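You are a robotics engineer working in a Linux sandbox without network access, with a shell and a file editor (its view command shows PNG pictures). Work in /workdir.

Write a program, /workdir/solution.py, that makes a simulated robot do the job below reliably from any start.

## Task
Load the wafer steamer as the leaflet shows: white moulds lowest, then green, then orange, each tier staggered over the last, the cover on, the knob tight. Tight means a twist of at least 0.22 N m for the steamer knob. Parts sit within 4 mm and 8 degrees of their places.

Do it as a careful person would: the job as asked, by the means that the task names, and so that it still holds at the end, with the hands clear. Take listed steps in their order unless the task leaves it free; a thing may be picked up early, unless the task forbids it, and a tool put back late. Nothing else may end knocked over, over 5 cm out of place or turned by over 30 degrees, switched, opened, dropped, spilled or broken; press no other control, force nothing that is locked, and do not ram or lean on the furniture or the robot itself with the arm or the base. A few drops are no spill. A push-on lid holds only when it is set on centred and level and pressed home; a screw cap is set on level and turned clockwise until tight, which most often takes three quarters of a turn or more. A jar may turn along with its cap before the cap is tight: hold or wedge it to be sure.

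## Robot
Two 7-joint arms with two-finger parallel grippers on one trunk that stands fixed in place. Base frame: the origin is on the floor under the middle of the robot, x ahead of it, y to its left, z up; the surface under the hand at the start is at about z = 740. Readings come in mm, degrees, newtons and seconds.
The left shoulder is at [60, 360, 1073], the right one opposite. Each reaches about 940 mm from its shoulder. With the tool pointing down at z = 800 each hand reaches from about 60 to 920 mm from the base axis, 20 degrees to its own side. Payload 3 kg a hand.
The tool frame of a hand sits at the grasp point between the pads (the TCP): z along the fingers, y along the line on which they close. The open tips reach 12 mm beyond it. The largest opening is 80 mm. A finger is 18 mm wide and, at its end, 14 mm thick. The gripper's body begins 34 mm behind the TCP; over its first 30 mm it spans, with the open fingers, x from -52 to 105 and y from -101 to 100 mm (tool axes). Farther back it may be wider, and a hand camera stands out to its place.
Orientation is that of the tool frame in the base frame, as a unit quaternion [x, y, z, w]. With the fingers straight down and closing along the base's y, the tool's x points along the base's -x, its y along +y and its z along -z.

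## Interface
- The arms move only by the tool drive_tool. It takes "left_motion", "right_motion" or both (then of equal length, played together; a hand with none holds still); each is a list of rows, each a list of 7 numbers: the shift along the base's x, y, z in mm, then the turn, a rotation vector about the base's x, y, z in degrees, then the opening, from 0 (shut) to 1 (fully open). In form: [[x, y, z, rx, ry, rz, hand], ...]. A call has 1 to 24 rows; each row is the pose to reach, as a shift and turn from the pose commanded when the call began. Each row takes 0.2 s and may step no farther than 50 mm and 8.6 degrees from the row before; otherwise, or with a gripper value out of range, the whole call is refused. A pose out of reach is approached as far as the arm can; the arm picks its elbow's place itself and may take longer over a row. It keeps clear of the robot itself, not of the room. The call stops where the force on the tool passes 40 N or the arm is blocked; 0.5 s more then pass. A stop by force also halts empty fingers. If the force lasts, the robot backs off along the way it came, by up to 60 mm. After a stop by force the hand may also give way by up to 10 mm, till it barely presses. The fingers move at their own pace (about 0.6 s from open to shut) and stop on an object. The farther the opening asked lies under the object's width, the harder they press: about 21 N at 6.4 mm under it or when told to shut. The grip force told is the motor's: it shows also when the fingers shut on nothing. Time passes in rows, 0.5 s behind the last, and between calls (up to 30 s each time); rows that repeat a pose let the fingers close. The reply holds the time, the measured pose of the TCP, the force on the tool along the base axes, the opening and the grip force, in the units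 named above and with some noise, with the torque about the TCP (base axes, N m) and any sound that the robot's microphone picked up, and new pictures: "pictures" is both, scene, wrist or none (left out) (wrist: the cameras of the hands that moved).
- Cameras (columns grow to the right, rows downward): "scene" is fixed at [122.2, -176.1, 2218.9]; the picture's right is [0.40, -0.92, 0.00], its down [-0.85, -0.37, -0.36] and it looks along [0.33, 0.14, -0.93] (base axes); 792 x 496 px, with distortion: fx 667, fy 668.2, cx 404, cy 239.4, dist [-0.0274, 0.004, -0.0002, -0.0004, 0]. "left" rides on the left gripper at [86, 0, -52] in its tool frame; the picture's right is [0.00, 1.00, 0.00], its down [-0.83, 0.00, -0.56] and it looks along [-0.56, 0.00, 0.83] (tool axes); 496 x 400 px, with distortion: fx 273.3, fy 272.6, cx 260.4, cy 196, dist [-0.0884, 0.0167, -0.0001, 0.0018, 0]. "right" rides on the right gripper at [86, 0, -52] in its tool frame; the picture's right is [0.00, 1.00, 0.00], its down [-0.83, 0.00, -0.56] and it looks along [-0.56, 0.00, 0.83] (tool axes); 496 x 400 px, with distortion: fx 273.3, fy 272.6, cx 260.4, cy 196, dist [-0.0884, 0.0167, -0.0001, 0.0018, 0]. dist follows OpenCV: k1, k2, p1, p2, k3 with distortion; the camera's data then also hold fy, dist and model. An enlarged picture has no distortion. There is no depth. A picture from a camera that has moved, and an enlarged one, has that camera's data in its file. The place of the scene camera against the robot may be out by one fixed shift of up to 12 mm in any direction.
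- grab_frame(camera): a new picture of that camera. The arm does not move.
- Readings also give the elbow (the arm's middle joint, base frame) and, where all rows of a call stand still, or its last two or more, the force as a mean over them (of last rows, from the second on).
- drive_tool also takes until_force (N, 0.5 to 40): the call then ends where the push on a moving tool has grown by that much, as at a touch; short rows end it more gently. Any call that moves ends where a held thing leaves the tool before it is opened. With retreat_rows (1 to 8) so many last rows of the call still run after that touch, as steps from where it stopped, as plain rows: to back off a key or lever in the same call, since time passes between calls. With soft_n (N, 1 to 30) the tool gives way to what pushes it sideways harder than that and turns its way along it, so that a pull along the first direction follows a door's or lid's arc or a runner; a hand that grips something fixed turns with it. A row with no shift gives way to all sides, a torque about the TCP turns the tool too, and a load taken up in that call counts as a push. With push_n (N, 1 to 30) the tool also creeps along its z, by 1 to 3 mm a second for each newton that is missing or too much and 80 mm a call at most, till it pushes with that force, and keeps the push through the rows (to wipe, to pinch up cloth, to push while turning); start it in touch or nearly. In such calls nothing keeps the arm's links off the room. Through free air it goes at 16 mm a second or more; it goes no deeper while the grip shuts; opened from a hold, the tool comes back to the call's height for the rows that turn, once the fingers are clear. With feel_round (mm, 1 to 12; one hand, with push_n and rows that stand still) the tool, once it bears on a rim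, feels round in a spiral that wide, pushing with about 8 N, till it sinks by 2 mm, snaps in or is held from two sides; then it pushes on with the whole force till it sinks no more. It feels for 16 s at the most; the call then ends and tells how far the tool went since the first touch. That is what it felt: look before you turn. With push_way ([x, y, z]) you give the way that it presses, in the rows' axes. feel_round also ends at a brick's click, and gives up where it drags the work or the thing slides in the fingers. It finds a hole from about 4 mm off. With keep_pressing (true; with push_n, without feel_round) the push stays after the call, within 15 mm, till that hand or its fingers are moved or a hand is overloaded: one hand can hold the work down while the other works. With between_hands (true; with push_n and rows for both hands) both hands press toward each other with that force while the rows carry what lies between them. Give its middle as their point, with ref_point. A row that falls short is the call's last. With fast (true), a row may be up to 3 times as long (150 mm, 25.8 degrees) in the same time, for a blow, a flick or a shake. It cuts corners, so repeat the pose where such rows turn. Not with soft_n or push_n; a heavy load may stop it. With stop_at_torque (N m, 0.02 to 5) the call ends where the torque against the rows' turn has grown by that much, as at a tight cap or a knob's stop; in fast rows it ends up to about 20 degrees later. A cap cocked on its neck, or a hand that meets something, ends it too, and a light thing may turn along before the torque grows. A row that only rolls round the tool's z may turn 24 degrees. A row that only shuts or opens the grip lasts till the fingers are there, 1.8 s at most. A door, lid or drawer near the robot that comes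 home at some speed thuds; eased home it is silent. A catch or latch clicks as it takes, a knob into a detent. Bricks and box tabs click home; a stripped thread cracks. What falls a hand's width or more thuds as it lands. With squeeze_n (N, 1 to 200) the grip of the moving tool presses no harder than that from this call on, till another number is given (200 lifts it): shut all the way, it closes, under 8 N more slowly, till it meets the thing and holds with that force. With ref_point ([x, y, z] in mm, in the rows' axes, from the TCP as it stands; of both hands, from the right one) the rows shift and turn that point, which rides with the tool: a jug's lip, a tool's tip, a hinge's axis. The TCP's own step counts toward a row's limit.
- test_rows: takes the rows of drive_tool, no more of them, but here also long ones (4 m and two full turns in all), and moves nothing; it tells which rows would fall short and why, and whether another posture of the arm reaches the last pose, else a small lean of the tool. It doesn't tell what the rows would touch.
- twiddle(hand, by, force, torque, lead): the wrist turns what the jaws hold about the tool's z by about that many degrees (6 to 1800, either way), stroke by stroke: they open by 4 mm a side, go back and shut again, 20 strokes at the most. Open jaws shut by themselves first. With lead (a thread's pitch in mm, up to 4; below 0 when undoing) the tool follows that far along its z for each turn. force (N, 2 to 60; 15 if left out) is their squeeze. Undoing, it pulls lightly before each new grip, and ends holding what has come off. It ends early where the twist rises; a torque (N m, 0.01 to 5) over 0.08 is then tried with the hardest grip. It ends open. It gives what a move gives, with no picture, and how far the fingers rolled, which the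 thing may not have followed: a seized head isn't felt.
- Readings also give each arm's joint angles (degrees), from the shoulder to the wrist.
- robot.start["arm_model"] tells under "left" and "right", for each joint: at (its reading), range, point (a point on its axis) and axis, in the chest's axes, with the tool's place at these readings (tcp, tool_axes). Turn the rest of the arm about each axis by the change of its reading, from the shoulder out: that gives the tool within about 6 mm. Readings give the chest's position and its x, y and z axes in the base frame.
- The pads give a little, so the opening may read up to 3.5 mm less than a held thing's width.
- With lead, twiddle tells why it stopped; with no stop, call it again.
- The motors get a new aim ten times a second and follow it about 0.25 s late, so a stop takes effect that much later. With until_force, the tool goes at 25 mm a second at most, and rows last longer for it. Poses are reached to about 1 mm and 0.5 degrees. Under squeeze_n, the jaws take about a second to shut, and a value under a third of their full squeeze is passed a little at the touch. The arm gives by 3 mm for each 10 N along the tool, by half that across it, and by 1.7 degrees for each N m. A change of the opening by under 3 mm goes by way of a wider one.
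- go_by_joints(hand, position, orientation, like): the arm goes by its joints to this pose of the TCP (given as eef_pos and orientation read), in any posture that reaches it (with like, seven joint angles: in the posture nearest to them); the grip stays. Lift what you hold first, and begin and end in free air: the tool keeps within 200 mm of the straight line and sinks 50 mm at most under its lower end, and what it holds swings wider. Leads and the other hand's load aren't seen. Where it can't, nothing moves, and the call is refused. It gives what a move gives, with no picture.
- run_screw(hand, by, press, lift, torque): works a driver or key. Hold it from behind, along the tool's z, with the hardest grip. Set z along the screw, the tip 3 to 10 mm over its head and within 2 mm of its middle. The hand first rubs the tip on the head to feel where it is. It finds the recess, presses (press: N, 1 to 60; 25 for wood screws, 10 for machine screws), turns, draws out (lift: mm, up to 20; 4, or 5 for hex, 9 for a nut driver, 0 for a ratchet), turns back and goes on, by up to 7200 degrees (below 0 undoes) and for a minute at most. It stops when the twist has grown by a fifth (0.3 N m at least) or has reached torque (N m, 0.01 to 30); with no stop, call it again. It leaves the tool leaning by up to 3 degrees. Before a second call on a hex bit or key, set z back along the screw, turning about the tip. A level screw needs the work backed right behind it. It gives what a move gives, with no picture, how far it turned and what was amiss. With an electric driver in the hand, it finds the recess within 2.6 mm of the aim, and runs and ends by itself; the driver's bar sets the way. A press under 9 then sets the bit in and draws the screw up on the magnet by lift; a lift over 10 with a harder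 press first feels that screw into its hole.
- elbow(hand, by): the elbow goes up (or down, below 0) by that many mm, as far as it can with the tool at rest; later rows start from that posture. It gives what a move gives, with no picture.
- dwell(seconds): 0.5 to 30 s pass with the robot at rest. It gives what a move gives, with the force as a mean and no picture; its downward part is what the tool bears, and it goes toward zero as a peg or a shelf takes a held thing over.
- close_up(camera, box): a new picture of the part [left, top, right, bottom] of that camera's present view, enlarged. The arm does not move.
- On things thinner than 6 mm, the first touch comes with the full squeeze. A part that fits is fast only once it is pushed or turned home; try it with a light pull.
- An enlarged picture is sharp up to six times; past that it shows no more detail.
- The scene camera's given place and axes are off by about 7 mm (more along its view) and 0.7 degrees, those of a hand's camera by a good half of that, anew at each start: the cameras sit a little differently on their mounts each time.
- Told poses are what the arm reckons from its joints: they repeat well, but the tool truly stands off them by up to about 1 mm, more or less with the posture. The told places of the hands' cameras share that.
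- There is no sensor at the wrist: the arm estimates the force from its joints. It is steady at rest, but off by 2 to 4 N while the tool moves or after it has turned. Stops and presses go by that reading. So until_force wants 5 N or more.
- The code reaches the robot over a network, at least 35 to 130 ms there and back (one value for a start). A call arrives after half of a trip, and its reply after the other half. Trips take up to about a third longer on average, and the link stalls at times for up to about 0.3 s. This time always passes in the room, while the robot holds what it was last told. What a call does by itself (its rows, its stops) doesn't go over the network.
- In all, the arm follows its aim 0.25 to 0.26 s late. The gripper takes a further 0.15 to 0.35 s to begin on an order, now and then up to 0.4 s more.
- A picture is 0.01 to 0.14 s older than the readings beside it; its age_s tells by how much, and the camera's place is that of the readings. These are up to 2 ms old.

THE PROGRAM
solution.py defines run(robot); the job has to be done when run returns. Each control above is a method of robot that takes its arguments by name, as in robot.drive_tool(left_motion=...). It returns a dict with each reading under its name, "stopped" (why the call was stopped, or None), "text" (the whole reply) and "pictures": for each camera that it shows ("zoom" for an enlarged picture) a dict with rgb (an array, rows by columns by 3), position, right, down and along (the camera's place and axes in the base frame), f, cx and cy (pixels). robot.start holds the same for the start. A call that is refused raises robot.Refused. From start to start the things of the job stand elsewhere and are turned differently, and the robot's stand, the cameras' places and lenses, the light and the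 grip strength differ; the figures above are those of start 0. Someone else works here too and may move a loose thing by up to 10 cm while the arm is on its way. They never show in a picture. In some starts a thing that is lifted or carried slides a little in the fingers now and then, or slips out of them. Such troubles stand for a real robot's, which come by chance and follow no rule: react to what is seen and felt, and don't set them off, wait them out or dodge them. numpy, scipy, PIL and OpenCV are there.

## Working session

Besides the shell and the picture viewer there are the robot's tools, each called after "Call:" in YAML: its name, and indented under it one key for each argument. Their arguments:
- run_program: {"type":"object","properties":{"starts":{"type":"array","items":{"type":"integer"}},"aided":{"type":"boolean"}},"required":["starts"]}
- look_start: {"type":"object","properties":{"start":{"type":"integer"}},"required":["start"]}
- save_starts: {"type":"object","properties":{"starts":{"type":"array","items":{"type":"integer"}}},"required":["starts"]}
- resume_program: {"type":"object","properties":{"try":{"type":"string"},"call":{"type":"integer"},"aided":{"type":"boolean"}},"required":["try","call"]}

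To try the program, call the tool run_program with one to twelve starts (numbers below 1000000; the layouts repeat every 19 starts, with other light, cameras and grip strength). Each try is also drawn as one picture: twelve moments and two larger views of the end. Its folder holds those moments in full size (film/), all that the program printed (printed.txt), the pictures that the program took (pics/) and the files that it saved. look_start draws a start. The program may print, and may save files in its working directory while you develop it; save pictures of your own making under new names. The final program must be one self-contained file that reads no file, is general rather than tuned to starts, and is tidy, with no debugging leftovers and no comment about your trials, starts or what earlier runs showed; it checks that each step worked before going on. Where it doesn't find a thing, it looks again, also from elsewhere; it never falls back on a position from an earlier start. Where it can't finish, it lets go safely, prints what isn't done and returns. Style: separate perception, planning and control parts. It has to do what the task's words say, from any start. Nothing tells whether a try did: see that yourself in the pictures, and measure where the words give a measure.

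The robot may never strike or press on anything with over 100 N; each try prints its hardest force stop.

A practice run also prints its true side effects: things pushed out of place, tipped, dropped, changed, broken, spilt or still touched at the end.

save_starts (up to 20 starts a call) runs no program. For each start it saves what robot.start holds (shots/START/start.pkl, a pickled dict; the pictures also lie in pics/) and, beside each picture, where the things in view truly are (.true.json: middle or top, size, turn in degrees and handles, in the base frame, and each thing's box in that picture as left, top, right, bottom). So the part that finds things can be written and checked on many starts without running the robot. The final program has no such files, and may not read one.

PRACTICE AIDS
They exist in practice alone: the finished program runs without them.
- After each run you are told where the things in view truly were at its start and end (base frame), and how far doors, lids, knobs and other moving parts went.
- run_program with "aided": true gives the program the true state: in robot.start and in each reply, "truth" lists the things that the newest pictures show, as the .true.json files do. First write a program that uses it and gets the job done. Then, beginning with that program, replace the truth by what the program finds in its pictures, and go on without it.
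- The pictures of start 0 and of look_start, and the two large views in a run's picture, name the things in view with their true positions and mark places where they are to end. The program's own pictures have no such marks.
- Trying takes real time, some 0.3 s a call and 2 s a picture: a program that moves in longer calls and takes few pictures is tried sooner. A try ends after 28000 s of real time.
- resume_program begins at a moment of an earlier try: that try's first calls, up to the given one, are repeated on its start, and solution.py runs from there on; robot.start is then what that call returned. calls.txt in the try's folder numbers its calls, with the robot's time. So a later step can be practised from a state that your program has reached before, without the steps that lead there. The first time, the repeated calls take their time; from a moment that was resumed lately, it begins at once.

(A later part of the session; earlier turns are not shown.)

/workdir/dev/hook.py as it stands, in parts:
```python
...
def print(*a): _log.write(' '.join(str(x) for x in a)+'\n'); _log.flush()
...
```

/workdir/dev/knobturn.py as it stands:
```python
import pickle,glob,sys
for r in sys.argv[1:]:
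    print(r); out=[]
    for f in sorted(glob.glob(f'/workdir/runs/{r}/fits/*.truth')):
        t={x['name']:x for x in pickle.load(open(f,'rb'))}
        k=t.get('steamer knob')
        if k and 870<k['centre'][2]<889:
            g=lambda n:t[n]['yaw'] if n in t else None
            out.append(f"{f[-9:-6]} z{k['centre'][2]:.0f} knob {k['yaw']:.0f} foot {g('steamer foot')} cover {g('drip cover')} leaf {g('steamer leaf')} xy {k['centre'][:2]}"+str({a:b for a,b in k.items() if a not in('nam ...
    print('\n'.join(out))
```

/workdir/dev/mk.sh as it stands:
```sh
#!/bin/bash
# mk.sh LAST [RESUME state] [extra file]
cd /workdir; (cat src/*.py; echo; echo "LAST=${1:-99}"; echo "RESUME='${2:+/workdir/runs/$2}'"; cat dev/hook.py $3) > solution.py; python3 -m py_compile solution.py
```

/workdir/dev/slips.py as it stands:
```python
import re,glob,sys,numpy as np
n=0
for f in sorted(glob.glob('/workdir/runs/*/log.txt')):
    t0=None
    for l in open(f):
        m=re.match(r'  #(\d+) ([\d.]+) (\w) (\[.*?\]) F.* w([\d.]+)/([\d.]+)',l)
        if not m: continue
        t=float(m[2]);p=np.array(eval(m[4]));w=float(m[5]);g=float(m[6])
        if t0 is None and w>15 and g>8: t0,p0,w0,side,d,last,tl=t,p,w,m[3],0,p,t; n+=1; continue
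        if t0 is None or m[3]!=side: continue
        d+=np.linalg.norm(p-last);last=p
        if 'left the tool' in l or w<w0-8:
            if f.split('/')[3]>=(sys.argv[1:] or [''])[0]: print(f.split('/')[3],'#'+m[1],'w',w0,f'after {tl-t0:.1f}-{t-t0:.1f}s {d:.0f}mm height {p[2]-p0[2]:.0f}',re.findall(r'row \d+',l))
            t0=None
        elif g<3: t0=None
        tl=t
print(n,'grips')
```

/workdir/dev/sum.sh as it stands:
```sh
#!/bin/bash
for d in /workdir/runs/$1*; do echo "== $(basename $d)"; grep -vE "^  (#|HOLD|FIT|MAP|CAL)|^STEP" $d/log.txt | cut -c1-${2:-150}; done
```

```bash
cd /workdir && awk '/^STEP 2/,/^STEP 3/' runs/025_start25/log.txt | cut -c1-200; for r in runs/025_*; do echo $r; awk '/^STEP (2|6|10) /,/^STEP (3|7|11) /' $r/log.txt | grep -E "fit_rod|HOLD|fit_standing" | awk '/fit_rod/{printf "\n hex %s :", $0~/yaw/ ? gensub(/.*yaw ([-0-9.]+).*/,"\\1","g") : ""} /fit_standing/{printf " st %s", gensub(/.*yaw ([-0-9.]+).*/,"\\1","g")}'; echo; done
```

```text
STEP 2 leaf 1 after call 43 real 178 cpu 32
  #44 111.2 l [593.8,16.3,911.3] F[3.0,1.1,-2.0] Tz0.0 w80.0/0.1 q[48,36,-6,93,-38,75,-49]  
  #45 picture 21 drive_tool
  FIT 21 fit_level [602.38  40.82 739.09] yaw 0.0 lean [0. 0.] sup 1.00 vis 1.00
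  #46 113.0 l [593.5,17.6,912.4] F[4.1,0.3,-2.3] Tz0.01 w80.0/0.1 q[48,36,-6,93,-38,75,-49]  
  #47 113.8 l [593.5,17.4,912.4] F[4.5,0.2,-2.7] Tz0.04 w80.0/0.1 q[48,36,-6,93,-38,75,-49]  
  #48 picture 22 close_up
  FIT 22 fit_rod [602.37  40.32 739.53] yaw -19.0 lean [0. 0.] sup 1.00 vis 1.00
  #49 117.1 l [688.2,263.2,838.3] F[4.3,-0.5,-2.7] Tz0.07 w80.0/0.2 q[32,38,-16,105,-47,50,-53]  
  #50 picture 23 drive_tool
  FIT 23 fit_standing [688.2  264.32 739.09] yaw 93.4 lean [0. 0.] sup 1.00 vis 0.96
  #51 119.9 l [687.9,262.2,800.7] F[4.4,0.4,-1.5] Tz0.12 w45.9/0.2 q[32,43,-16,103,-48,48,-51]  
  #52 122.2 l [687.9,262.1,768.5] F[0.0,0.8,-0.7] Tz-0.06 w45.9/0.0 q[32,47,-16,102,-48,46,-49] {'until_force': 8.0} 
  #53 123.4 l [687.8,262.0,768.4] F[0.0,0.3,-1.0] Tz-0.01 w24.8/37.9 q[32,47,-16,102,-48,46,-49]  
  HOLD leaf [ -2.33  -0.41 -29.31] tilt 44.0 (tool 44.0, yaw -108) roll 0.2
  #54 125.2 l [687.7,262.5,813.8] F[-0.1,-0.8,-2.9] Tz-0.02 w24.8/37.8 q[32,41,-16,104,-48,49,-52]  
  #55 picture 24 drive_tool
  FIT 24 fit_close [689.12 264.75 784.32] yaw 93.3 lean [-0.01 -0.15] sup 0.97 vis 0.59
  HOLD leaf [ -2.48   0.61 -29.28] tilt 43.8 (tool 44.0, yaw -108) roll 0.2
  #56 130.1 l [601.3,37.3,927.9] F[-0.3,-0.3,-2.0] Tz0.0 w24.8/38.0 q[46,37,-6,88,-34,82,-46]  
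  #57 picture 25 drive_tool
  FIT 25 fit_close [602.74  40.14 898.97] yaw 100.9 lean [ 0.05 -0.03] sup 0.97 vis 0.59
  HOLD leaf [ -2.62   0.72 -28.84] tilt 43.9 (tool 43.9, yaw -100) roll 0.2
  #58 133.0 l [601.3,37.7,912.9] F[-0.8,-0.2,-2.7] Tz-0.1 w24.8/37.7 q[47,38,-8,89,-33,80,-46]  
  #59 139.2 l [601.8,38.1,786.4] F[0.8,0.3,-0.6] Tz0.19 w24.8/38.0 q[46,51,-7,86,-33,71,-40] {'until_force': 8.0} ["stopped in row 24 (left hand): the force on the tool changed by as much as was asked
  #60 140.4 l [601.8,38.1,786.4] F[1.1,0.4,-0.5] Tz0.16 w45.9/0.1 q[46,51,-7,86,-33,71,-40]  
  #61 142.8 l [601.3,38.2,913.9] F[0.2,0.3,-1.1] Tz-0.02 w45.9/0.1 q[46,38,-6,89,-33,80,-46]  
  #62 picture 26 drive_tool
  FIT 26 fit_standing [602.72  40.41 757.09] yaw -19.2 lean [ 0.09 -0.05] sup 0.78 vis 0.81
STEP 3 white mould 1 after call 62 real 222 cpu 36
runs/025_start19

 hex 13.7 : st 80.4 st 13.6
 hex 13.5 : st 103.5 st 73.3
 hex 13.5 : st -73.5 st 133.4
runs/025_start20

 hex -9.7 : st 104.5 st -9.4
 hex -9.7 : st -175.0 st 50.4
 hex -9.7 : st 70.0 st 110.2
runs/025_start21

 hex -0.0 : st 104.9 st -0.2
 hex -0.0 : st -52.4 st 59.9
 hex -0.1 : st -118.0 st 120.0
runs/025_start25

 hex -19.0 : st 93.4 st -19.2
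 hex -18.9 : st 134.5 st 40.9
 hex -19.1 : st -152.1 st 100.9
runs/025_start26

 hex -28.8 : st 105.1 st -28.7
 hex 31.0 : st 60.2 st 31.2
 hex 30.9 : st -158.2 st 90.7
runs/025_start6

 hex -19.1 : st 93.2 st -19.1
 hex -19.3 : st 134.4 st 40.6
 hex -19.2 : st -152.3 st 100.6
```

```bash
cd /workdir && cat > dev/track.py <<'EOF'
import sys,pickle,glob,os
import numpy as np
# track.py RUNDIR name-substring : print truth changes over pictures (unique things only)
d=sys.argv[1]; subs=sys.argv[2:]
last={}
for f in sorted(glob.glob(f'runs/{d}/fits/*.truth')):
    for x in pickle.load(open(f,'rb')):
        n=x['name']
        if any(s in n for s in subs):
            v=np.array(x['centre']+[x['yaw']],float)
            if n not in last or np.abs(v-last[n]).max()>1.5:
                print(os.path.basename(f)[:3],n,v.round(1).tolist()); last[n]=v
EOF
python3 dev/track.py 025_start19 foot; grep -E "fit_rod|^STEP|^[a-z]" runs/025_start19/log.txt | cut -c1-130 | head -12
```

```text
001 steamer foot [686.0, -14.0, 810.0, 162.0]
019 steamer foot [749.0, -37.0, 810.0, 164.0]
024 steamer foot [722.0, -49.0, 810.0, 164.0]
113 steamer foot [723.0, -48.0, 810.0, 162.0]
114 steamer foot [722.0, -49.0, 810.0, 160.0]
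116 steamer foot [724.0, -50.0, 810.0, 159.0]
STEP 0 survey after call 0 real 0 cpu 0
STEP 1 making room after call 38 real 165 cpu 32
  FIT 21 fit_rod [749.83 -37.66 740.88] yaw 13.6 lean [0. 0.] sup 1.00 vis 1.00
  FIT 25 fit_rod [722.92 -50.05 740.9 ] yaw 13.8 lean [0. 0.] sup 1.00 vis 1.00
STEP 2 leaf 1 after call 68 real 241 cpu 36
  FIT 27 fit_rod [722.92 -50.19 740.89] yaw 13.7 lean [0. 0.] sup 0.97 vis 1.00
STEP 3 white mould 1 after call 89 real 304 cpu 43
STEP 4 white mould 2 after call 107 real 347 cpu 45
STEP 5 white mould 3 after call 125 real 383 cpu 48
STEP 6 leaf 2 after call 143 real 416 cpu 49
  FIT 48 fit_rod [721.19 -49.74 738.96] yaw 13.5 lean [0. 0.] sup 1.00 vis 1.00
STEP 7 green mould 1 after call 164 real 464 cpu 52
```

```bash
cd /workdir && cat src/*.py > /tmp/clean.py && awk 'length>120{print FILENAME": "FNR": "length}' /tmp/clean.py; python3 -m pyflakes /tmp/clean.py 2>&1 | head; python3 - <<'EOF'
import re,ast
s=open('/tmp/clean.py').read()
t=ast.parse(s)
names=set()
for n in ast.walk(t):
    if isinstance(n,(ast.FunctionDef,ast.ClassDef)): names.add(n.name)
for n in t.body:
    if isinstance(n,ast.Assign):
        for x in ast.walk(n.targets[0]):
            if isinstance(x,ast.Name): names.add(x.id)
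print([n for n in names if len(re.findall(r'\b'+n+r'\b',s))<2])
EOF
dev/mk.sh 99
```

```text
python3.13: No module named pyflakes
['run']
```

Call:
run_program:
  starts: [22,23,24,27,38,39]
  aided: true

```text
start 22: the program ran to its end; ended at 925 s after 413 calls; force stops 0; side effects: none; picture: runs/026_start22/film.png
truly, at the start (base frame, mm): steamer foot middle [805.0, 136.0, 810.0], turned 13.0 degrees; steamer leaf middle [599.0, 309.0, 756.0], turned -85.0 degrees; white sago mould middle [521.0, 23.0, 749.0], turned -172.0 degrees; white sago mould middle [545.0, -376.0, 749.0], turned -179.0 degrees; white sago mould middle [671.0, -256.0, 749.0], turned 17.0 degrees; steamer leaf middle [796.0, 368.0, 756.0], turned 86.0 degrees; green sago mould middle [548.0, -91.0, 749.0], turned 64.0 degrees; green sago mould middle [613.0, -1.0, 749.0], turned -5.0 degrees; green sago mould middle [824.0, -281.0, 749.0], turned 144.0 degrees; steamer leaf middle [812.0, 632.0, 756.0], turned -62.0 degrees; orange sago mould middle [608.0, -175.0, 749.0], turned 8.0 degrees; orange sago mould middle [574.0, -253.0, 749.0], turned -79.0 degrees; orange sago mould middle [630.0, -82.0, 749.0], turned 179.0 degrees; drip cover middle [778.0, -56.0, 751.0], turned -90.0 degrees; steamer knob middle [683.0, 147.0, 750.0], turned 120.0 degrees
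truly, at the end (base frame, mm): steamer foot middle [770.0, 150.0, 810.0], turned -10.0 degrees; steamer leaf middle [760.0, 159.0, 806.0], turned -130.0 degrees; white sago mould middle [809.0, 117.0, 770.0], turned 164.0 degrees; white sago mould middle [724.0, 134.0, 770.0], turned -61.0 degrees; steamer leaf middle [780.0, 142.0, 774.0], turned 49.0 degrees; green sago mould middle [762.0, 101.0, 802.0], turned 97.0 degrees; steamer leaf middle [758.0, 146.0, 838.0], turned -70.0 degrees; drip cover middle [771.0, 150.0, 859.0], turned -146.0 degrees; steamer knob middle [770.0, 150.0, 880.0], turned 64.0 degrees

start 23: the program ran to its end; ended at 853 s after 358 calls; force stops 0; side effects: none; picture: runs/026_start23/film.png
truly, at the start (base frame, mm): steamer foot middle [666.0, 103.0, 810.0], turned -94.0 degrees; steamer leaf middle [538.0, 318.0, 756.0], turned 1.0 degrees; white sago mould middle [538.0, 38.0, 749.0], turned 63.0 degrees; white sago mould middle [567.0, -196.0, 749.0], turned -104.0 degrees; white sago mould middle [476.0, -213.0, 749.0], turned 73.0 degrees; steamer leaf middle [742.0, 317.0, 756.0], turned -56.0 degrees; green sago mould middle [494.0, -95.0, 749.0], turned -96.0 degrees; green sago mould middle [572.0, -62.0, 749.0], turned -167.0 degrees; green sago mould middle [766.0, -307.0, 749.0], turned -164.0 degrees; steamer leaf middle [562.0, 541.0, 756.0], turned 117.0 degrees; orange sago mould middle [545.0, -380.0, 749.0], turned -142.0 degrees; orange sago mould middle [655.0, -279.0, 749.0], turned 30.0 degrees; orange sago mould middle [662.0, -373.0, 749.0], turned -62.0 degrees; drip cover middle [735.0, -77.0, 751.0], turned -87.0 degrees; steamer knob middle [498.0, 175.0, 750.0],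 turned 11.0 degrees
truly, at the end (base frame, mm): steamer foot middle [668.0, 104.0, 810.0], turned -97.0 degrees; steamer leaf middle [672.0, 92.0, 806.0], turned 17.0 degrees; white sago mould middle [719.0, 97.0, 770.0], turned 60.0 degrees; white sago mould middle [639.0, 63.0, 770.0], turned -37.0 degrees; white sago mould middle [650.0, 150.0, 770.0], turned 130.0 degrees; steamer leaf middle [661.0, 94.0, 774.0], turned -37.0 degrees; green sago mould middle [620.0, 114.0, 802.0], turned -98.0 degrees; green sago mould middle [703.0, 140.0, 802.0], turned -169.0 degrees; green sago mould middle [684.0, 55.0, 802.0], turned -167.0 degrees; steamer leaf middle [681.0, 102.0, 838.0], turned 83.0 degrees; orange sago mould middle [651.0, 151.0, 834.0], turned -3.0 degrees; drip cover middle [669.0, 103.0, 859.0], turned -96.0 degrees; steamer knob middle [668.0, 104.0, 880.0], turned -26.0 degrees

start 24: the program ran to its end; ended at 800 s after 351 calls; force stops 0; side effects: none; picture: runs/026_start24/film.png
truly, at the start (base frame, mm): steamer foot middle [553.0, 90.0, 810.0], turned -2.0 degrees; steamer leaf middle [445.0, 322.0, 756.0], turned -92.0 degrees; white sago mould middle [372.0, -49.0, 749.0], turned -89.0 degrees; white sago mould middle [692.0, -252.0, 749.0], turned -151.0 degrees; white sago mould middle [391.0, -162.0, 749.0], turned -37.0 degrees; steamer leaf middle [657.0, 292.0, 756.0], turned -49.0 degrees; green sago mould middle [480.0, -180.0, 749.0], turned -148.0 degrees; green sago mould middle [508.0, -55.0, 749.0], turned 4.0 degrees; green sago mould middle [605.0, -253.0, 749.0], turned -87.0 degrees; steamer leaf middle [602.0, 530.0, 756.0], turned -39.0 degrees; orange sago mould middle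 [471.0, -299.0, 749.0], turned -139.0 degrees; orange sago mould middle [379.0, -363.0, 749.0], turned -99.0 degrees; orange sago mould middle [593.0, -389.0, 749.0], turned -41.0 degrees; drip cover middle [662.0, -92.0, 751.0], turned -85.0 degrees; steamer knob middle [444.0, 137.0, 750.0], turned -176.0 degrees; leaflet middle [885.0, 128.0, 873.0], turned -90.0 degrees
truly, at the end (base frame, mm): steamer foot middle [556.0, 89.0, 810.0], turned -6.0 degrees; steamer leaf middle [546.0, 97.0, 774.0], turned -126.0 degrees; white sago mould middle [551.0, 40.0, 770.0], turned -92.0 degrees; white sago mould middle [515.0, 119.0, 770.0], turned -94.0 degrees; white sago mould middle [602.0, 109.0, 770.0], turned -41.0 degrees; steamer leaf middle [544.0, 84.0, 806.0], turned -66.0 degrees; green sago mould middle [561.0, 139.0, 802.0], turned -141.0 degrees; green sago mould middle [511.0, 69.0, 802.0], turned 0.0 degrees; green sago mould middle [597.0, 60.0, 802.0], turned -91.0 degrees; steamer leaf middle [555.0, 77.0, 838.0], turned -6.0 degrees; orange sago mould middle [516.0, 118.0, 834.0], turned 87.0 degrees; orange sago mould middle [551.0, 40.0, 834.0], turned -23.0 degrees; drip cover middle [556.0, 90.0, 859.0], turned -88.0 degrees; steamer knob middle [556.0, 89.0, 880.0], turned 160.0 degrees

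start 27: the program ran to its end; ended at 823 s after 351 calls; force stops 0; side effects: none; picture: runs/026_start27/film.png
truly, at the start (base frame, mm): steamer foot middle [651.0, -52.0, 810.0], turned -103.0 degrees; steamer leaf middle [549.0, 169.0, 756.0], turned -86.0 degrees; white sago mould middle [796.0, -54.0, 749.0], turned 97.0 degrees; white sago mould middle [482.0, -233.0, 749.0], turned -171.0 degrees; white sago mould middle [487.0, -431.0, 749.0], turned 41.0 degrees; steamer leaf middle [765.0, 160.0, 756.0], turned 15.0 degrees; green sago mould middle [773.0, -534.0, 749.0], turned 26.0 degrees; green sago mould middle [595.0, -210.0, 749.0], turned -91.0 degrees; green sago mould middle [856.0, -413.0, 749.0], turned 170.0 degrees; steamer leaf middle [747.0, 415.0, 756.0], turned 50.0 degrees; orange sago mould middle [524.0, -133.0, 749.0], turned 3.0 degrees; orange sago mould middle [537.0, -324.0, 749.0], turned 74.0 degrees; orange sago mould middle [596.0, -585.0, 749.0], turned 137.0 degrees; drip cover middle [746.0, -268.0, 751.0], turned -86.0 degrees; steamer knob middle [490.0, 1.0, 750.0], turned -100.0 degrees
truly, at the end (base frame, mm): steamer foot middle [649.0, -52.0, 810.0], turned -103.0 degrees; steamer leaf middle [646.0, -40.0, 774.0], turned -164.0 degrees; white sago mould middle [635.0, -4.0, 770.0], turned 46.0 degrees; white sago mould middle [699.0, -63.0, 770.0], turned 138.0 degrees; white sago mould middle [614.0, -89.0, 770.0], turned -30.0 degrees; steamer leaf middle [653.0, -64.0, 806.0], turned 17.0 degrees; green sago mould middle [684.0, -15.0, 802.0], turned 26.0 degrees; green sago mould middle [601.0, -40.0, 802.0], turned 19.0 degrees; green sago mould middle [664.0, -100.0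, 802.0], turned -40.0 degrees; steamer leaf middle [641.0, -61.0, 838.0], turned -43.0 degrees; orange sago mould middle [635.0, -5.0, 834.0], turned -107.0 degrees; orange sago mould middle [615.0, -89.0, 834.0], turned -163.0 degrees; drip cover middle [649.0, -52.0, 859.0], turned -87.0 degrees; steamer knob middle [649.0, -52.0, 880.0], turned -131.0 degrees

start 38: the program ran to its end; ended at 878 s after 385 calls; force stops 0; side effects: none; picture: runs/026_start38/film.png
truly, at the start (base frame, mm): steamer foot middle [686.0, -14.0, 810.0], turned 162.0 degrees; steamer leaf middle [513.0, 178.0, 756.0], turned 170.0 degrees; white sago mould middle [540.0, -9.0, 749.0], turned 2.0 degrees; white sago mould middle [706.0, -394.0, 749.0], turned 3.0 degrees; white sago mould middle [474.0, -316.0, 749.0], turned -93.0 degrees; steamer leaf middle [724.0, 195.0, 756.0], turned -46.0 degrees; green sago mould middle [495.0, -103.0, 749.0], turned -178.0 degrees; green sago mould middle [589.0, -181.0, 749.0], turned -89.0 degrees; green sago mould middle [665.0, -494.0, 749.0], turned -113.0 degrees; steamer leaf middle [680.0, 469.0, 756.0], turned 17.0 degrees; orange sago mould middle [561.0, -287.0, 749.0], turned 53.0 degrees; orange sago mould middle [507.0, -412.0, 749.0], turned -97.0 degrees; orange sago mould middle [563.0, -552.0, 749.0], turned 130.0 degrees; drip cover middle [727.0, -209.0, 751.0], turned -92.0 degrees; steamer knob middle [463.0, -30.0, 750.0], turned 90.0 degrees
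truly, at the end (base frame, mm): steamer foot middle [687.0, -14.0, 810.0], turned 158.0 degrees; steamer leaf middle [682.0, -26.0, 774.0], turned -22.0 degrees; white sago mould middle [737.0, -8.0, 770.0], turned -32.0 degrees; white sago mould middle [656.0, 26.0, 770.0], turned 30.0 degrees; white sago mould middle [668.0, -61.0, 770.0], turned -166.0 degrees; steamer leaf middle [675.0, -17.0, 806.0], turned -76.0 degrees; green sago mould middle [639.0, -27.0, 802.0], turned -130.0 degrees; green sago mould middle [702.0, 33.0, 802.0], turned -78.0 degrees; green sago mould middle [722.0, -51.0, 802.0], turned -116.0 degrees; steamer leaf middle [683.0, -26.0, 838.0], turned -22.0 degrees; orange sago mould middle [669.0, -60.0, 834.0], turned 19.0 degrees; drip cover middle [686.0, -15.0, 859.0], turned -96.0 degrees; steamer knob middle [687.0, -14.0, 880.0], turned 50.0 degrees

start 39: the program ran to its end; ended at 827 s after 351 calls; force stops 0; side effects: none; picture: runs/026_start39/film.png
truly, at the start (base frame, mm): steamer foot middle [586.0, -61.0, 810.0], turned -100.0 degrees; steamer leaf middle [487.0, 144.0, 756.0], turned -80.0 degrees; white sago mould middle [442.0, -2.0, 749.0], turned 127.0 degrees; white sago mould middle [747.0, -454.0, 749.0], turned 69.0 degrees; white sago mould middle [438.0, -279.0, 749.0], turned -128.0 degrees; steamer leaf middle [681.0, 160.0, 756.0], turned -46.0 degrees; green sago mould middle [428.0, -191.0, 749.0], turned -81.0 degrees; green sago mould middle [539.0, -190.0, 749.0], turned -73.0 degrees; green sago mould middle [616.0, -572.0, 749.0], turned 77.0 degrees; steamer leaf middle [527.0, 416.0, 756.0], turned 155.0 degrees; orange sago mould middle [639.0, -430.0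, 749.0], turned -146.0 degrees; orange sago mould middle [536.0, -541.0, 749.0], turned 163.0 degrees; orange sago mould middle [443.0, -419.0, 749.0], turned -131.0 degrees; drip cover middle [693.0, -254.0, 751.0], turned -92.0 degrees; steamer knob middle [729.0, -94.0, 750.0], turned -130.0 degrees
truly, at the end (base frame, mm): steamer foot middle [586.0, -58.0, 810.0], turned -101.0 degrees; steamer leaf middle [582.0, -47.0, 838.0], turned -161.0 degrees; white sago mould middle [635.0, -69.0, 770.0], turned 126.0 degrees; white sago mould middle [570.0, -11.0, 770.0], turned 67.0 degrees; white sago mould middle [553.0, -96.0, 770.0], turned -89.0 degrees; steamer leaf middle [574.0, -56.0, 806.0], turned -101.0 degrees; green sago mould middle [537.0, -50.0, 802.0], turned -83.0 degrees; green sago mould middle [619.0, -22.0, 802.0], turned -84.0 degrees; green sago mould middle [602.0, -105.0, 802.0], turned 76.0 degrees; steamer leaf middle [582.0, -47.0, 774.0], turned -161.0 degrees; orange sago mould middle [636.0, -68.0, 834.0], turned -132.0 degrees; drip cover middle [586.0, -58.0, 859.0], turned -93.0 degrees; steamer knob middle [586.0, -58.0, 880.0], turned -105.0 degrees
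```

```bash
cd /workdir; dev/sum.sh 026 && python3 dev/slips.py 026; python3 dev/track.py 026_start22 foot cover; python3 dev/knobturn.py 026_start22 | cut -c1-120;  grep -E "^STEP" runs/026_start22/log.txt | cut -c1-60
```

```text
== 026_start22
green mould 3: the mould is not seen in its place
  PERCHED 71 mould 7s [('green', [773.0, 109.0, 787.0], [16.0, -9.0]), ('green', [772.0, 103.0, 793.0], [1.0, -8.0]), ('green', [772.0, 102.0, 796.0],
  FALLEN 73 1s [773.38 108.72 787.42] -> [770.88 104.29 792.54] lean 0.6 sup 0.91 vis 1.00
  TWIST 0.18
  TWIST 0.3
  TWIST 0.3
  TWIST 0.2
  TWIST 0.57
END after call 411 real 1309
== 026_start23
orange mould 3: the mould left the fingers
  PERCHED 82 mould 4s [('white', [659.0, -157.0, 764.0], [-33.0, 60.0]), ('white', [630.0, -66.0, 769.0], [-10.0, 78.0]), ('white', [638.0, -125.0, 76
  TWIST 0.28
  TWIST 0.48
END after call 356 real 1197
== 026_start24
  TWIST 0.29
  TWIST 0.37
END after call 349 real 1141
== 026_start27
orange mould 3: the right arm was held up: out of reach
orange mould 3: the mould is no longer where it was
  TWIST 0.46
END after call 349 real 1096
== 026_start38
green mould 2: the mould is not seen in its place
  PERCHED 59 mould 8s [('green', [633.0, -24.0, 807.0], [18.0, 4.0]), ('green', [639.0, -23.0, 793.0], [25.0, -9.0]), ('green', [649.0, -25.0, 796.0],
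  FALLEN 61 1s [632.55 -24.17 806.7 ] -> [639.72 -27.41 793.24] lean 8.3 sup 0.65 vis 1.00
  FALLEN 63 1s [645.87 -29.66 766.26] -> [639.19 -27.   786.86] lean 1.1 sup 0.75 vis 0.97
  TWIST 0.41
  TWIST 0.37
END after call 383 real 1172
== 026_start39
  TWIST 0.27
  TWIST 0.47
END after call 350 real 1155
026_start23 #266 w 51.0 after 2.7-6.1s 251mm height 44 ['row 12']
438 grips
001 steamer foot [805.0, 136.0, 810.0, 13.0]
001 drip cover [778.0, -56.0, 751.0, -90.0]
023 steamer foot [761.0, 148.0, 810.0, 13.0]
068 steamer foot [759.0, 150.0, 810.0, 12.0]
098 drip cover [779.0, -55.0, 796.0, -93.0]
099 drip cover [759.0, 151.0, 910.0, -123.0]
100 drip cover [760.0, 150.0, 859.0, -123.0]
110 steamer foot [761.0, 150.0, 810.0, 12.0]
110 drip cover [762.0, 150.0, 859.0, -124.0]
111 steamer foot [763.0, 150.0, 810.0, 8.0]
111 drip cover [764.0, 150.0, 859.0, -128.0]
112 steamer foot [765.0, 150.0, 810.0, 3.0]
112 drip cover [766.0, 150.0, 859.0, -133.0]
113 steamer foot [768.0, 150.0, 810.0, -4.0]
113 drip cover [768.0, 150.0, 859.0, -140.0]
026_start22
106 z886 knob 120 foot 12.0 cover -124.0 leaf -48.0 xy [759.0, 150.0]{'tilt': 0}
107 z886 knob 120 foot 12.0 cover -124.0 leaf -48.0 xy [759.0, 150.0]{'tilt': 0}
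108 z883 knob -170 foot 12.0 cover -124.0 leaf -48.0 xy [760.0, 150.0]{'tilt': 0}
109 z880 knob 103 foot 12.0 cover -124.0 leaf -48.0 xy [760.0, 150.0]{'tilt': 0}
110 z880 knob 92 foot 12.0 cover -124.0 leaf -48.0 xy [761.0, 150.0]{'tilt': 0}
111 z880 knob 84 foot 8.0 cover -128.0 leaf -52.0 xy [763.0, 150.0]{'tilt': 0}
112 z880 knob 78 foot 3.0 cover -133.0 leaf -57.0 xy [765.0, 150.0]{'tilt': 0}
113 z880 knob 71 foot -4.0 cover -140.0 leaf -63.0 xy [768.0, 150.0]{'tilt': 0}
STEP 0 survey after call 0 real 0 cpu 0
STEP 1 making room after call 38 real 153 cpu 31
STEP 2 leaf 1 after call 66 real 204 cpu 34
STEP 3 white mould 1 after call 86 real 241 cpu 36
STEP 4 white mould 2 after call 104 real 275 cpu 38
STEP 5 white mould 3 after call 136 real 353 cpu 46
STEP 6 leaf 2 after call 155 real 404 cpu 48
STEP 7 green mould 1 after call 177 real 467 cpu 50
STEP 8 green mould 2 after call 196 real 512 cpu 53
STEP 9 green mould 3 after call 215 real 559 cpu 55
STEP 10 leaf 3 after call 251 real 665 cpu 73
STEP 11 orange mould 1 after call 271 real 720 cpu 76
STEP 12 orange mould 2 after call 289 real 763 cpu 79
STEP 13 orange mould 3 after call 308 real 802 cpu 81
STEP 14 cover after call 326 real 833 cpu 82
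STEP 15 knob after call 345 real 879 cpu 85
STEP 16 tightening after call 367 real 959 cpu 88
```

```bash
cd /workdir && cat > dev/knob2.py <<'EOF'
import pickle,glob,sys,re
for d in sorted(sum([glob.glob(f'/workdir/runs/{r}*') for r in sys.argv[1:]],[])):
    seq=[];foot=None;first=None
    for f in sorted(glob.glob(d+'/fits/*.truth')):
        t={x['name']:x for x in pickle.load(open(f,'rb'))}
        k=t.get('steamer knob'); foot=t['steamer foot']['yaw'] if 'steamer foot' in t else foot
        if k and k['centre'][2]>895: first=k['yaw']-foot; seq=[]
        elif k and 870<k['centre'][2]<889 and first is not None:
            seq.append(f"z{k['centre'][2]-880:.0f}:{(first-(k['yaw']-foot)+180)%360-180:.0f}({foot:.0f})")
    log=open(d+'/log.txt').read()
    print(d[14:],' '.join(seq),re.findall(r'TWIST (\S+)',log),re.findall(r' w3[0-4]\.\d/(\d+)',log)[-1:])
EOF
python3 dev/knob2.py 019 023 025 026; awk '/^STEP 16/,/^END/' runs/026_start27/log.txt | cut -c1-330
```

```text
019_start1 z6:0(-100) z3:-120(-100) z0:29(-113) z0:34(-117) [] ['22']
019_start2  [] ['37']
019_start3 z6:0(12) z3:-69(12) z0:-34(12) z0:25(-27) z0:26(-86) z0:27(-150) z0:28(133) z0:29(88) z0:30(35) z0:32(26) [] ['44']
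019_start4 z6:-1(-95) z3:-100(-95) z0:-92(-96) z0:25(-101) z0:33(-104) [] ['37']
019_start5 z6:0(-2) z3:-78(-2) z0:19(-2) z0:23(-17) z0:26(-21) z0:29(-32) z0:31(-39) z0:31(-47) z0:32(-66) z0:36(-72) [] ['42']
019_start6 z6:0(-105) z3:-129(-105) z0:24(-113) z0:28(133) z0:29(32) z0:30(-59) z0:30(-59) z0:30(-59) z0:30(-59) z0:30(-59) z0:30(-59) z0:30(-59) z0:30(-59) z0:30(-59) z0:30(-59) z0:30(-59) [] ['28']
023_start2 z6:0(-90) z6:0(-90) z3:-109(-90) z0:17(-91) z0:28(-91) z0:35(-95) z0:35(-95) z0:35(-95) z0:35(-95) z0:35(-95) ['0.42', '0.52'] ['37']
023_start6  [] []
023_start7  [] []
023_start8 z6:0(-103) z6:0(-103) z3:-119(-103) z0:16(-103) z0:26(-104) ['0.41', '0.29'] ['31']
025_start19 z6:0(163) z6:0(163) z3:-131(162) z0:17(160) z0:25(160) z0:30(159) ['0.26', '0.37', '0.32'] ['25']
025_start20 z6:0(-100) z6:0(-100) z3:-110(-100) z0:21(-100) z0:24(-100) z0:25(-100) z0:31(-100) z0:31(-100) ['0.22', '0.24', '0.39', '0.25', '0.34'] ['24']
025_start21 z6:0(-90) z6:0(-90) z3:-50(-90) z0:15(-91) z0:26(-91) ['0.28', '0.46'] ['38']
025_start25 z6:0(-109) z6:0(-109) z3:-111(-109) z0:17(-109) z0:28(-109) ['0.28', '0.49'] ['38']
025_start26 z6:0(1) z6:0(1) z3:-129(1) z0:16(0) z0:27(0) ['0.2', '0.48'] ['43']
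025_start6 z6:0(-109) z6:0(-109) z3:-110(-109) z0:17(-109) z0:28(-109) ['0.33', '0.36'] ['29']
026_start22 z6:0(12) z6:0(12) z3:-70(12) z0:17(12) z0:28(12) z0:32(8) z0:33(3) z0:33(-4) ['0.18', '0.3', '0.3', '0.2', '0.57'] ['25']
026_start23 z6:-1(-95) z6:-1(-95) z3:-100(-95) z0:13(-95) z0:25(-95) ['0.28', '0.48'] ['43']
026_start24 z6:-1(-3) z6:-1(-3) z3:-80(-3) z0:19(-2) z0:30(-2) ['0.29', '0.37'] ['37']
026_start27 z6:1(-103) z6:1(-103) z3:-118(-103) z0:20(-103) ['0.46'] ['43']
026_start38 z6:0(162) z6:0(162) z3:-120(162) z0:18(162) z0:29(162) ['0.41', '0.37'] ['30']
026_start39 z6:0(-100) z6:0(-100) z3:-120(-100) z0:15(-100) z0:26(-100) ['0.27', '0.47'] ['25']
STEP 16 tightening after call 333 real 848 cpu 73
  #334 656.2 r [650.2,-52.2,892.4] F[-1.4,-0.4,0.5] Tz0.07 w51.8/0.0 q[34,32,-7,100,6,48,65]  
  #335 picture 100 close_up
  FIT 100 fit_knob [650.32 -51.84 876.71] yaw 18.8 lean [-0.21  0.06] sup 0.97 vis 1.00
  #336 658.4 r [650.2,-52.2,892.4] F[-2.2,-0.6,0.2] Tz0.05 w51.8/0.0 q[34,32,-7,100,6,48,65]  
  #337 726.4 r [651.3,-52.4,889.4] F[-1.4,0.5,-0.2] Tz-0.05 w51.8/0.0 q[49,35,-25,100,19,49,119] {'hand': 'right', 'by': 1080.0, 'torque': 0.2, 'lead': 1.25} ['fingers rolled: 960.0', 'strokes: 6']
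  #338 727.1 r [651.3,-52.4,889.3] F[-1.2,-0.1,-0.6] Tz-0.07 w51.8/0.0 q[49,35,-25,100,19,49,119]  
  #339 picture 101 close_up
  FIT 101 fit_knob [649.94 -51.93 873.17] yaw 17.9 lean [-0.01  0.19] sup 0.86 vis 1.00
  #340 731.5 r [649.7,-51.8,889.1] F[-0.5,-0.7,0.5] Tz0.06 w51.8/0.0 q[40,33,-14,100,10,47,64]  
  #341 807.2 r [650.5,-52.9,886.0] F[-4.3,-4.7,2.4] Tz0.14 w52.0/0.0 q[21,33,7,101,-6,46,-28] {'hand': 'right', 'by': 904.1126139962762, 'torque': 0.2, 'lead': 1.25} ['fingers rolled: 834.0', 'strokes: 7', 'stopped: the twist at the wrist rose to the torque asked for']
  #342 808.0 r [650.5,-52.9,885.9] F[-4.2,-4.6,2.9] Tz0.22 w52.0/0.1 q[21,33,7,101,-6,46,-28]  
  #343 picture 102 close_up
  FIT 102 fit_knob [649.33 -52.3  870.86] yaw 0.5 lean [-0.11 -0.17] sup 0.94 vis 1.00
  #344 810.4 r [649.5,-52.6,886.8] F[-1.7,-5.6,0.9] Tz0.29 w52.0/0.1 q[20,33,8,100,-6,47,-29]  
  #345 812.1 r [649.5,-52.6,886.9] F[-2.9,-5.7,1.7] Tz0.33 w33.6/42.6 q[20,33,8,101,-6,47,-29]  
  #346 814.3 r [649.5,-52.5,886.9] F[-5.6,-6.6,10.2] Tz0.51 w33.6/43.1 q[22,33,6,100,-4,47,-19]  
  #347 815.9 r [649.5,-52.6,886.9] F[-2.4,-4.0,2.3] Tz0.05 w51.5/0.1 q[22,33,6,101,-4,47,-19]  
  #348 816.6 r [649.5,-52.6,886.9] F[-1.9,-4.2,2.0] Tz0.17 w51.5/0.0 q[22,33,6,101,-4,47,-18]  
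  TWIST 0.46
  #349 818.4 r [648.9,-52.2,950.0] F[-4.1,-3.2,1.7] Tz0.17 w51.5/0.0 q[22,27,7,99,-4,54,-19]  
END after call 349 real 1096
```

```bash
cd /workdir && grep -h -B9 "not seen in its place" runs/026_start22/log.txt runs/026_start38/log.txt | cut -c1-200; grep -B8 -A10 "held up" runs/026_start27/log.txt | cut -c1-330; ls runs/026_start22/pics | sed -n 68,76p; cat dev/mont.py
```

```text
  FIT 67 fit_close [771.47 101.29 892.46] yaw -19.7 lean [-0.17  0.  ] sup 0.72 vis 1.00
  HOLD mould [ -1.07   1.08 -20.25] tilt -19.9 (tool -20.0, yaw 50) roll 0.2
  #230 450.7 r [775.4,103.2,909.3] F[-0.1,-0.2,-1.0] Tz-0.3 w51.4/26.0 q[26,62,11,52,-4,48,-18]  
  #231 456.0 r [775.9,103.3,814.3] F[-0.9,-1.4,3.2] Tz0.31 w51.4/26.1 q[27,72,11,47,-4,42,-19] {'until_force': 8.0} 
  #232 457.2 r [775.8,103.4,812.3] F[0.1,-0.9,-0.4] Tz0.14 w68.6/0.0 q[27,72,11,47,-4,42,-19]  
  #233 459.3 r [775.9,103.1,915.3] F[0.7,0.1,-0.9] Tz0.03 w68.6/0.1 q[26,61,11,52,-4,48,-18]  
  #234 460.1 r [775.8,103.1,915.0] F[0.5,0.1,-0.3] Tz0.09 w68.6/0.0 q[26,61,11,52,-4,48,-18]  
  #235 picture 68 close_up
  FIT 68 filling [3.79 0.91]
green mould 3: the mould is not seen in its place
--
  FIT 56 fit_close [636.64 -24.74 892.6 ] yaw 49.9 lean [0.08 0.19] sup 1.00 vis 1.00
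  HOLD mould [  0.65   0.69 -18.6 ] tilt 0.4 (tool 0.3, yaw -140) roll -0.1
  #172 356.6 l [636.6,-24.9,905.7] F[0.1,2.0,-0.4] Tz-0.05 w51.0/29.8 q[7,41,33,91,-25,56,-92]  
  #173 362.1 l [636.8,-24.6,810.8] F[-0.6,-0.2,2.7] Tz-0.07 w51.0/29.6 q[9,50,30,90,-31,48,-89] {'until_force': 8.0} 
  #174 363.3 l [636.9,-24.7,809.5] F[-0.1,-1.4,0.3] Tz-0.05 w68.1/0.0 q[9,50,30,90,-31,48,-89]  
  #175 365.6 l [637.3,-24.5,913.8] F[-0.8,-1.2,1.3] Tz-0.14 w68.1/0.0 q[6,40,34,91,-26,56,-92]  
  #176 366.4 l [637.2,-24.5,913.8] F[-0.7,-0.7,0.9] Tz-0.13 w68.1/0.0 q[6,40,34,91,-26,56,-92]  
  #177 picture 57 close_up
  FIT 57 filling [3.69 0.94]
green mould 2: the mould is not seen in its place
  #259 502.2 r [537.6,-324.6,761.7] F[-0.5,-2.7,-0.2] Tz-0.2 w51.2/43.1 q[-12,31,13,126,0,42,-159]  
  HOLD mould [  1.11   0.14 -21.15] tilt -20.1 (tool -20.1, yaw 160) roll 0.0
  #260 504.1 r [537.5,-324.5,807.2] F[0.5,-0.1,-1.9] Tz-0.25 w51.2/43.1 q[-13,25,15,127,1,47,-160]  
  #261 504.9 r [537.6,-324.3,807.2] F[0.9,-0.4,-1.2] Tz-0.2 w51.2/43.2 q[-13,25,15,127,1,47,-160]  
  #262 picture 80 close_up
  FIT 80 fit_close [ 490.82 -299.64  782.46] yaw -0.4 lean [-9.62  0.25] sup 0.80 vis 1.00
  HOLD mould [ 52.38  -7.3  -24.74] tilt -29.3 (tool -20.1, yaw 160) roll 3.1
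  #263 510.9 r [733.5,-105.0,919.4] F[0.1,0.2,1.5] Tz-0.04 w51.2/42.8 q[10,72,20,25,-1,106,-139]  ['right hand out of reach, approached as far as the arm can: row 14 (row 14: the arm is stretched; short by 5.0 mm and 0.0 degrees)']
orange mould 3: the right arm was held up: out of reach
  #264 512.3 r [731.6,-106.0,945.5] F[-0.7,0.4,-1.2] Tz-0.23 w51.2/42.8 q[10,69,20,27,-1,107,-139]  ['right hand out of reach, approached as far as the arm can: row 4 (row 4: the arm is stretched; short by 6.0 mm and 0.0 degrees)']
  #265 514.5 r [680.5,-145.3,945.6] F[0.5,1.5,-1.3] Tz-0.05 w51.2/42.8 q[-4,33,20,94,19,64,-116]  
  #266 517.4 r [588.6,-288.5,798.1] F[-0.8,0.6,-0.8] Tz-0.18 w51.2/42.6 q[-15,34,18,116,16,52,-141]  
  #267 519.8 r [589.1,-287.8,764.0] F[0.2,-1.4,-2.2] Tz-0.19 w51.0/42.7 q[-15,38,17,114,16,49,-142] {'until_force': 8.0} ["stopped in row 9 (right hand): the force on the tool changed by as much as was asked; the commanded pose now lies on the row's line, as far along as the tool got"]
  #268 520.8 r [589.0,-287.8,764.5] F[-0.2,-0.2,-0.8] Tz-0.01 w68.2/0.0 q[-15,38,17,114,16,49,-142]  
  #269 522.6 r [589.1,-288.2,831.5] F[0.6,-1.2,-0.4] Tz-0.04 w68.2/0.2 q[-16,30,19,116,16,55,-140]  
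  #270 527.3 r [559.2,-240.8,831.5] F[2.8,3.1,-3.5] Tz-0.26 w80.0/0.1 q[26,22,-12,127,5,41,-10]  
  #271 picture 81 drive_tool
orange mould 3: the mould is no longer where it was
  #272 530.6 r [559.1,-240.4,951.3] F[2.1,1.8,-1.7] Tz-0.17 w80.0/0.2 q[27,8,-13,125,1,57,-7]  
109_left.png
116_zoom.json
116_zoom.png
119_left.json
119_left.png
121_zoom.json
121_zoom.png
128_zoom.json
128_zoom.png
import sys,cv2,numpy as np
def mont(files,out,cols=2,scale=1.0):
    ims=[cv2.imread(f) if isinstance(f,str) else f for f in files]
    h=max(i.shape[0] for i in ims);w=max(i.shape[1] for i in ims)
    rows=(len(ims)+cols-1)//cols
    M=np.zeros((rows*h,cols*w,3),np.uint8)
    for k,i in enumerate(ims):
        y,x=(k//cols)*h,(k%cols)*w
        M[y:y+i.shape[0],x:x+i.shape[1]]=i
        if isinstance(files[k],str): cv2.putText(M,files[k].split('/')[-1][:-4],(x+3,y+14),0,0.5,(0,255,255),1)
    if scale!=1: M=cv2.resize(M,None,fx=scale,fy=scale,interpolation=cv2.INTER_AREA if scale<1 else cv2.INTER_CUBIC)
    cv2.imwrite(out,M)
if __name__=='__main__':
    mont(sys.argv[4:],sys.argv[1],int(sys.argv[2]),float(sys.argv[3]))
```

```bash
cd /workdir && grep -h -B14 "not seen in its place" runs/026_start22/log.txt runs/026_start38/log.txt | grep fit_level; ls runs/026_start22/fits/06[678]* runs/026_start38/fits/05[567]* runs/026_start27/fits/080*; ls runs/026_start27/pics/*png | sed -n 83p; python3 dev/mont.py /tmp/m.png 4 1 runs/026_start22/fits/066_level.jpg runs/026_start38/fits/055_level.jpg runs/026_start27/fits/080_close.jpg runs/026_start27/pics/262_zoom.png; cat dev/regress.py; cat dev/all.py
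```

```text
  FIT 66 fit_level [760.08 151.   790.22] yaw 46.3 lean [0. 0.] sup 0.82 vis 0.73
  FIT 55 fit_level [685.98 -15.12 789.  ] yaw 72.0 lean [0. 0.] sup 0.93 vis 0.89
runs/026_start22/fits/066.truth
runs/026_start22/fits/066_level.jpg
runs/026_start22/fits/066_level.pkl
runs/026_start22/fits/067.truth
runs/026_start22/fits/067_close.jpg
runs/026_start22/fits/067_close.pkl
runs/026_start22/fits/068.truth
runs/026_start27/fits/080.truth
runs/026_start27/fits/080_close.jpg
runs/026_start27/fits/080_close.pkl
runs/026_start38/fits/055.truth
runs/026_start38/fits/055_level.jpg
runs/026_start38/fits/055_level.pkl
runs/026_start38/fits/056.truth
runs/026_start38/fits/056_close.jpg
runs/026_start38/fits/056_close.pkl
runs/026_start38/fits/057.truth
runs/026_start27/pics/301_zoom.png
exec(open('/workdir/dev/all.py').read())
import re
def logged(run):
    d={}
    for l in open(f'/workdir/runs/{run}/log.txt'):
        m=re.match(r'  FIT (\d+) fit_(\w+) \[(.*?)\] yaw (\S+) lean \[(.*?)\] sup (\S+)',l)
        if m:
            k=f'{int(m[1]):03d}_{m[2]}'
            while k in d: k+='+'
            d[k]=(np.array(m[3].split(),float),float(m[4]),np.array(m[5].split(),float),float(m[6]))
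    return d
def truth_near(run,n,m,kind):
    try: t=pickle.load(open(f'/workdir/runs/{run}/fits/{n}.truth','rb'))
    except Exception: return None
    c=m.position+m.rotation@[0,0,kind.height/2]
    t=[np.array(x['centre']) for x in t if kind.name in x['name']]
    return min((c-x for x in t),key=np.linalg.norm) if t else None
def cases(what,runs='019'):
    for r in sorted(glob.glob(f'/workdir/runs/{runs}*')):
        r=os.path.basename(r)
        for k,old in logged(r).items():
            if k[4:].rstrip('+')==what: yield (r,k,old,*loadfit(r,k))
if __name__=='__main__' and len(sys.argv)>1:
    what=sys.argv[1]; rows=[]; t0=time.time()
    for r,k,old,v,a in cases(what,*sys.argv[2:3]):
        m=globals()['fit_'+what](v,*a); kind=a[0] if isinstance(a[0],Kind) else MOULD if 'mould' in what else KNOB
        e=truth_near(r,k[:3],m,kind) if kind is not LEAF and what not in('rod','level') else None
        rows.append((m.support,old[3]))
        if m.support<.72 or np.linalg.norm(m.position-old[0])>.5 or abs(m.support-old[3])>.08:
            print(r[4:],k,kind.name,f'sup {old[3]:.2f}->{m.support:.2f} moved',m.position-old[0],f'lean {m.lean:.1f} err',e)
            cv2.imwrite(f'/tmp/r_{r[9:]}_{k}.jpg',draw(m))
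    print(len(rows),np.mean(rows,0),round((time.time()-t0)/len(rows),2),'s each')
import glob
exec(''.join(open(f).read() for f in sorted(glob.glob('/workdir/src/*.py')))+open('/workdir/dev/lib.py').read())
```

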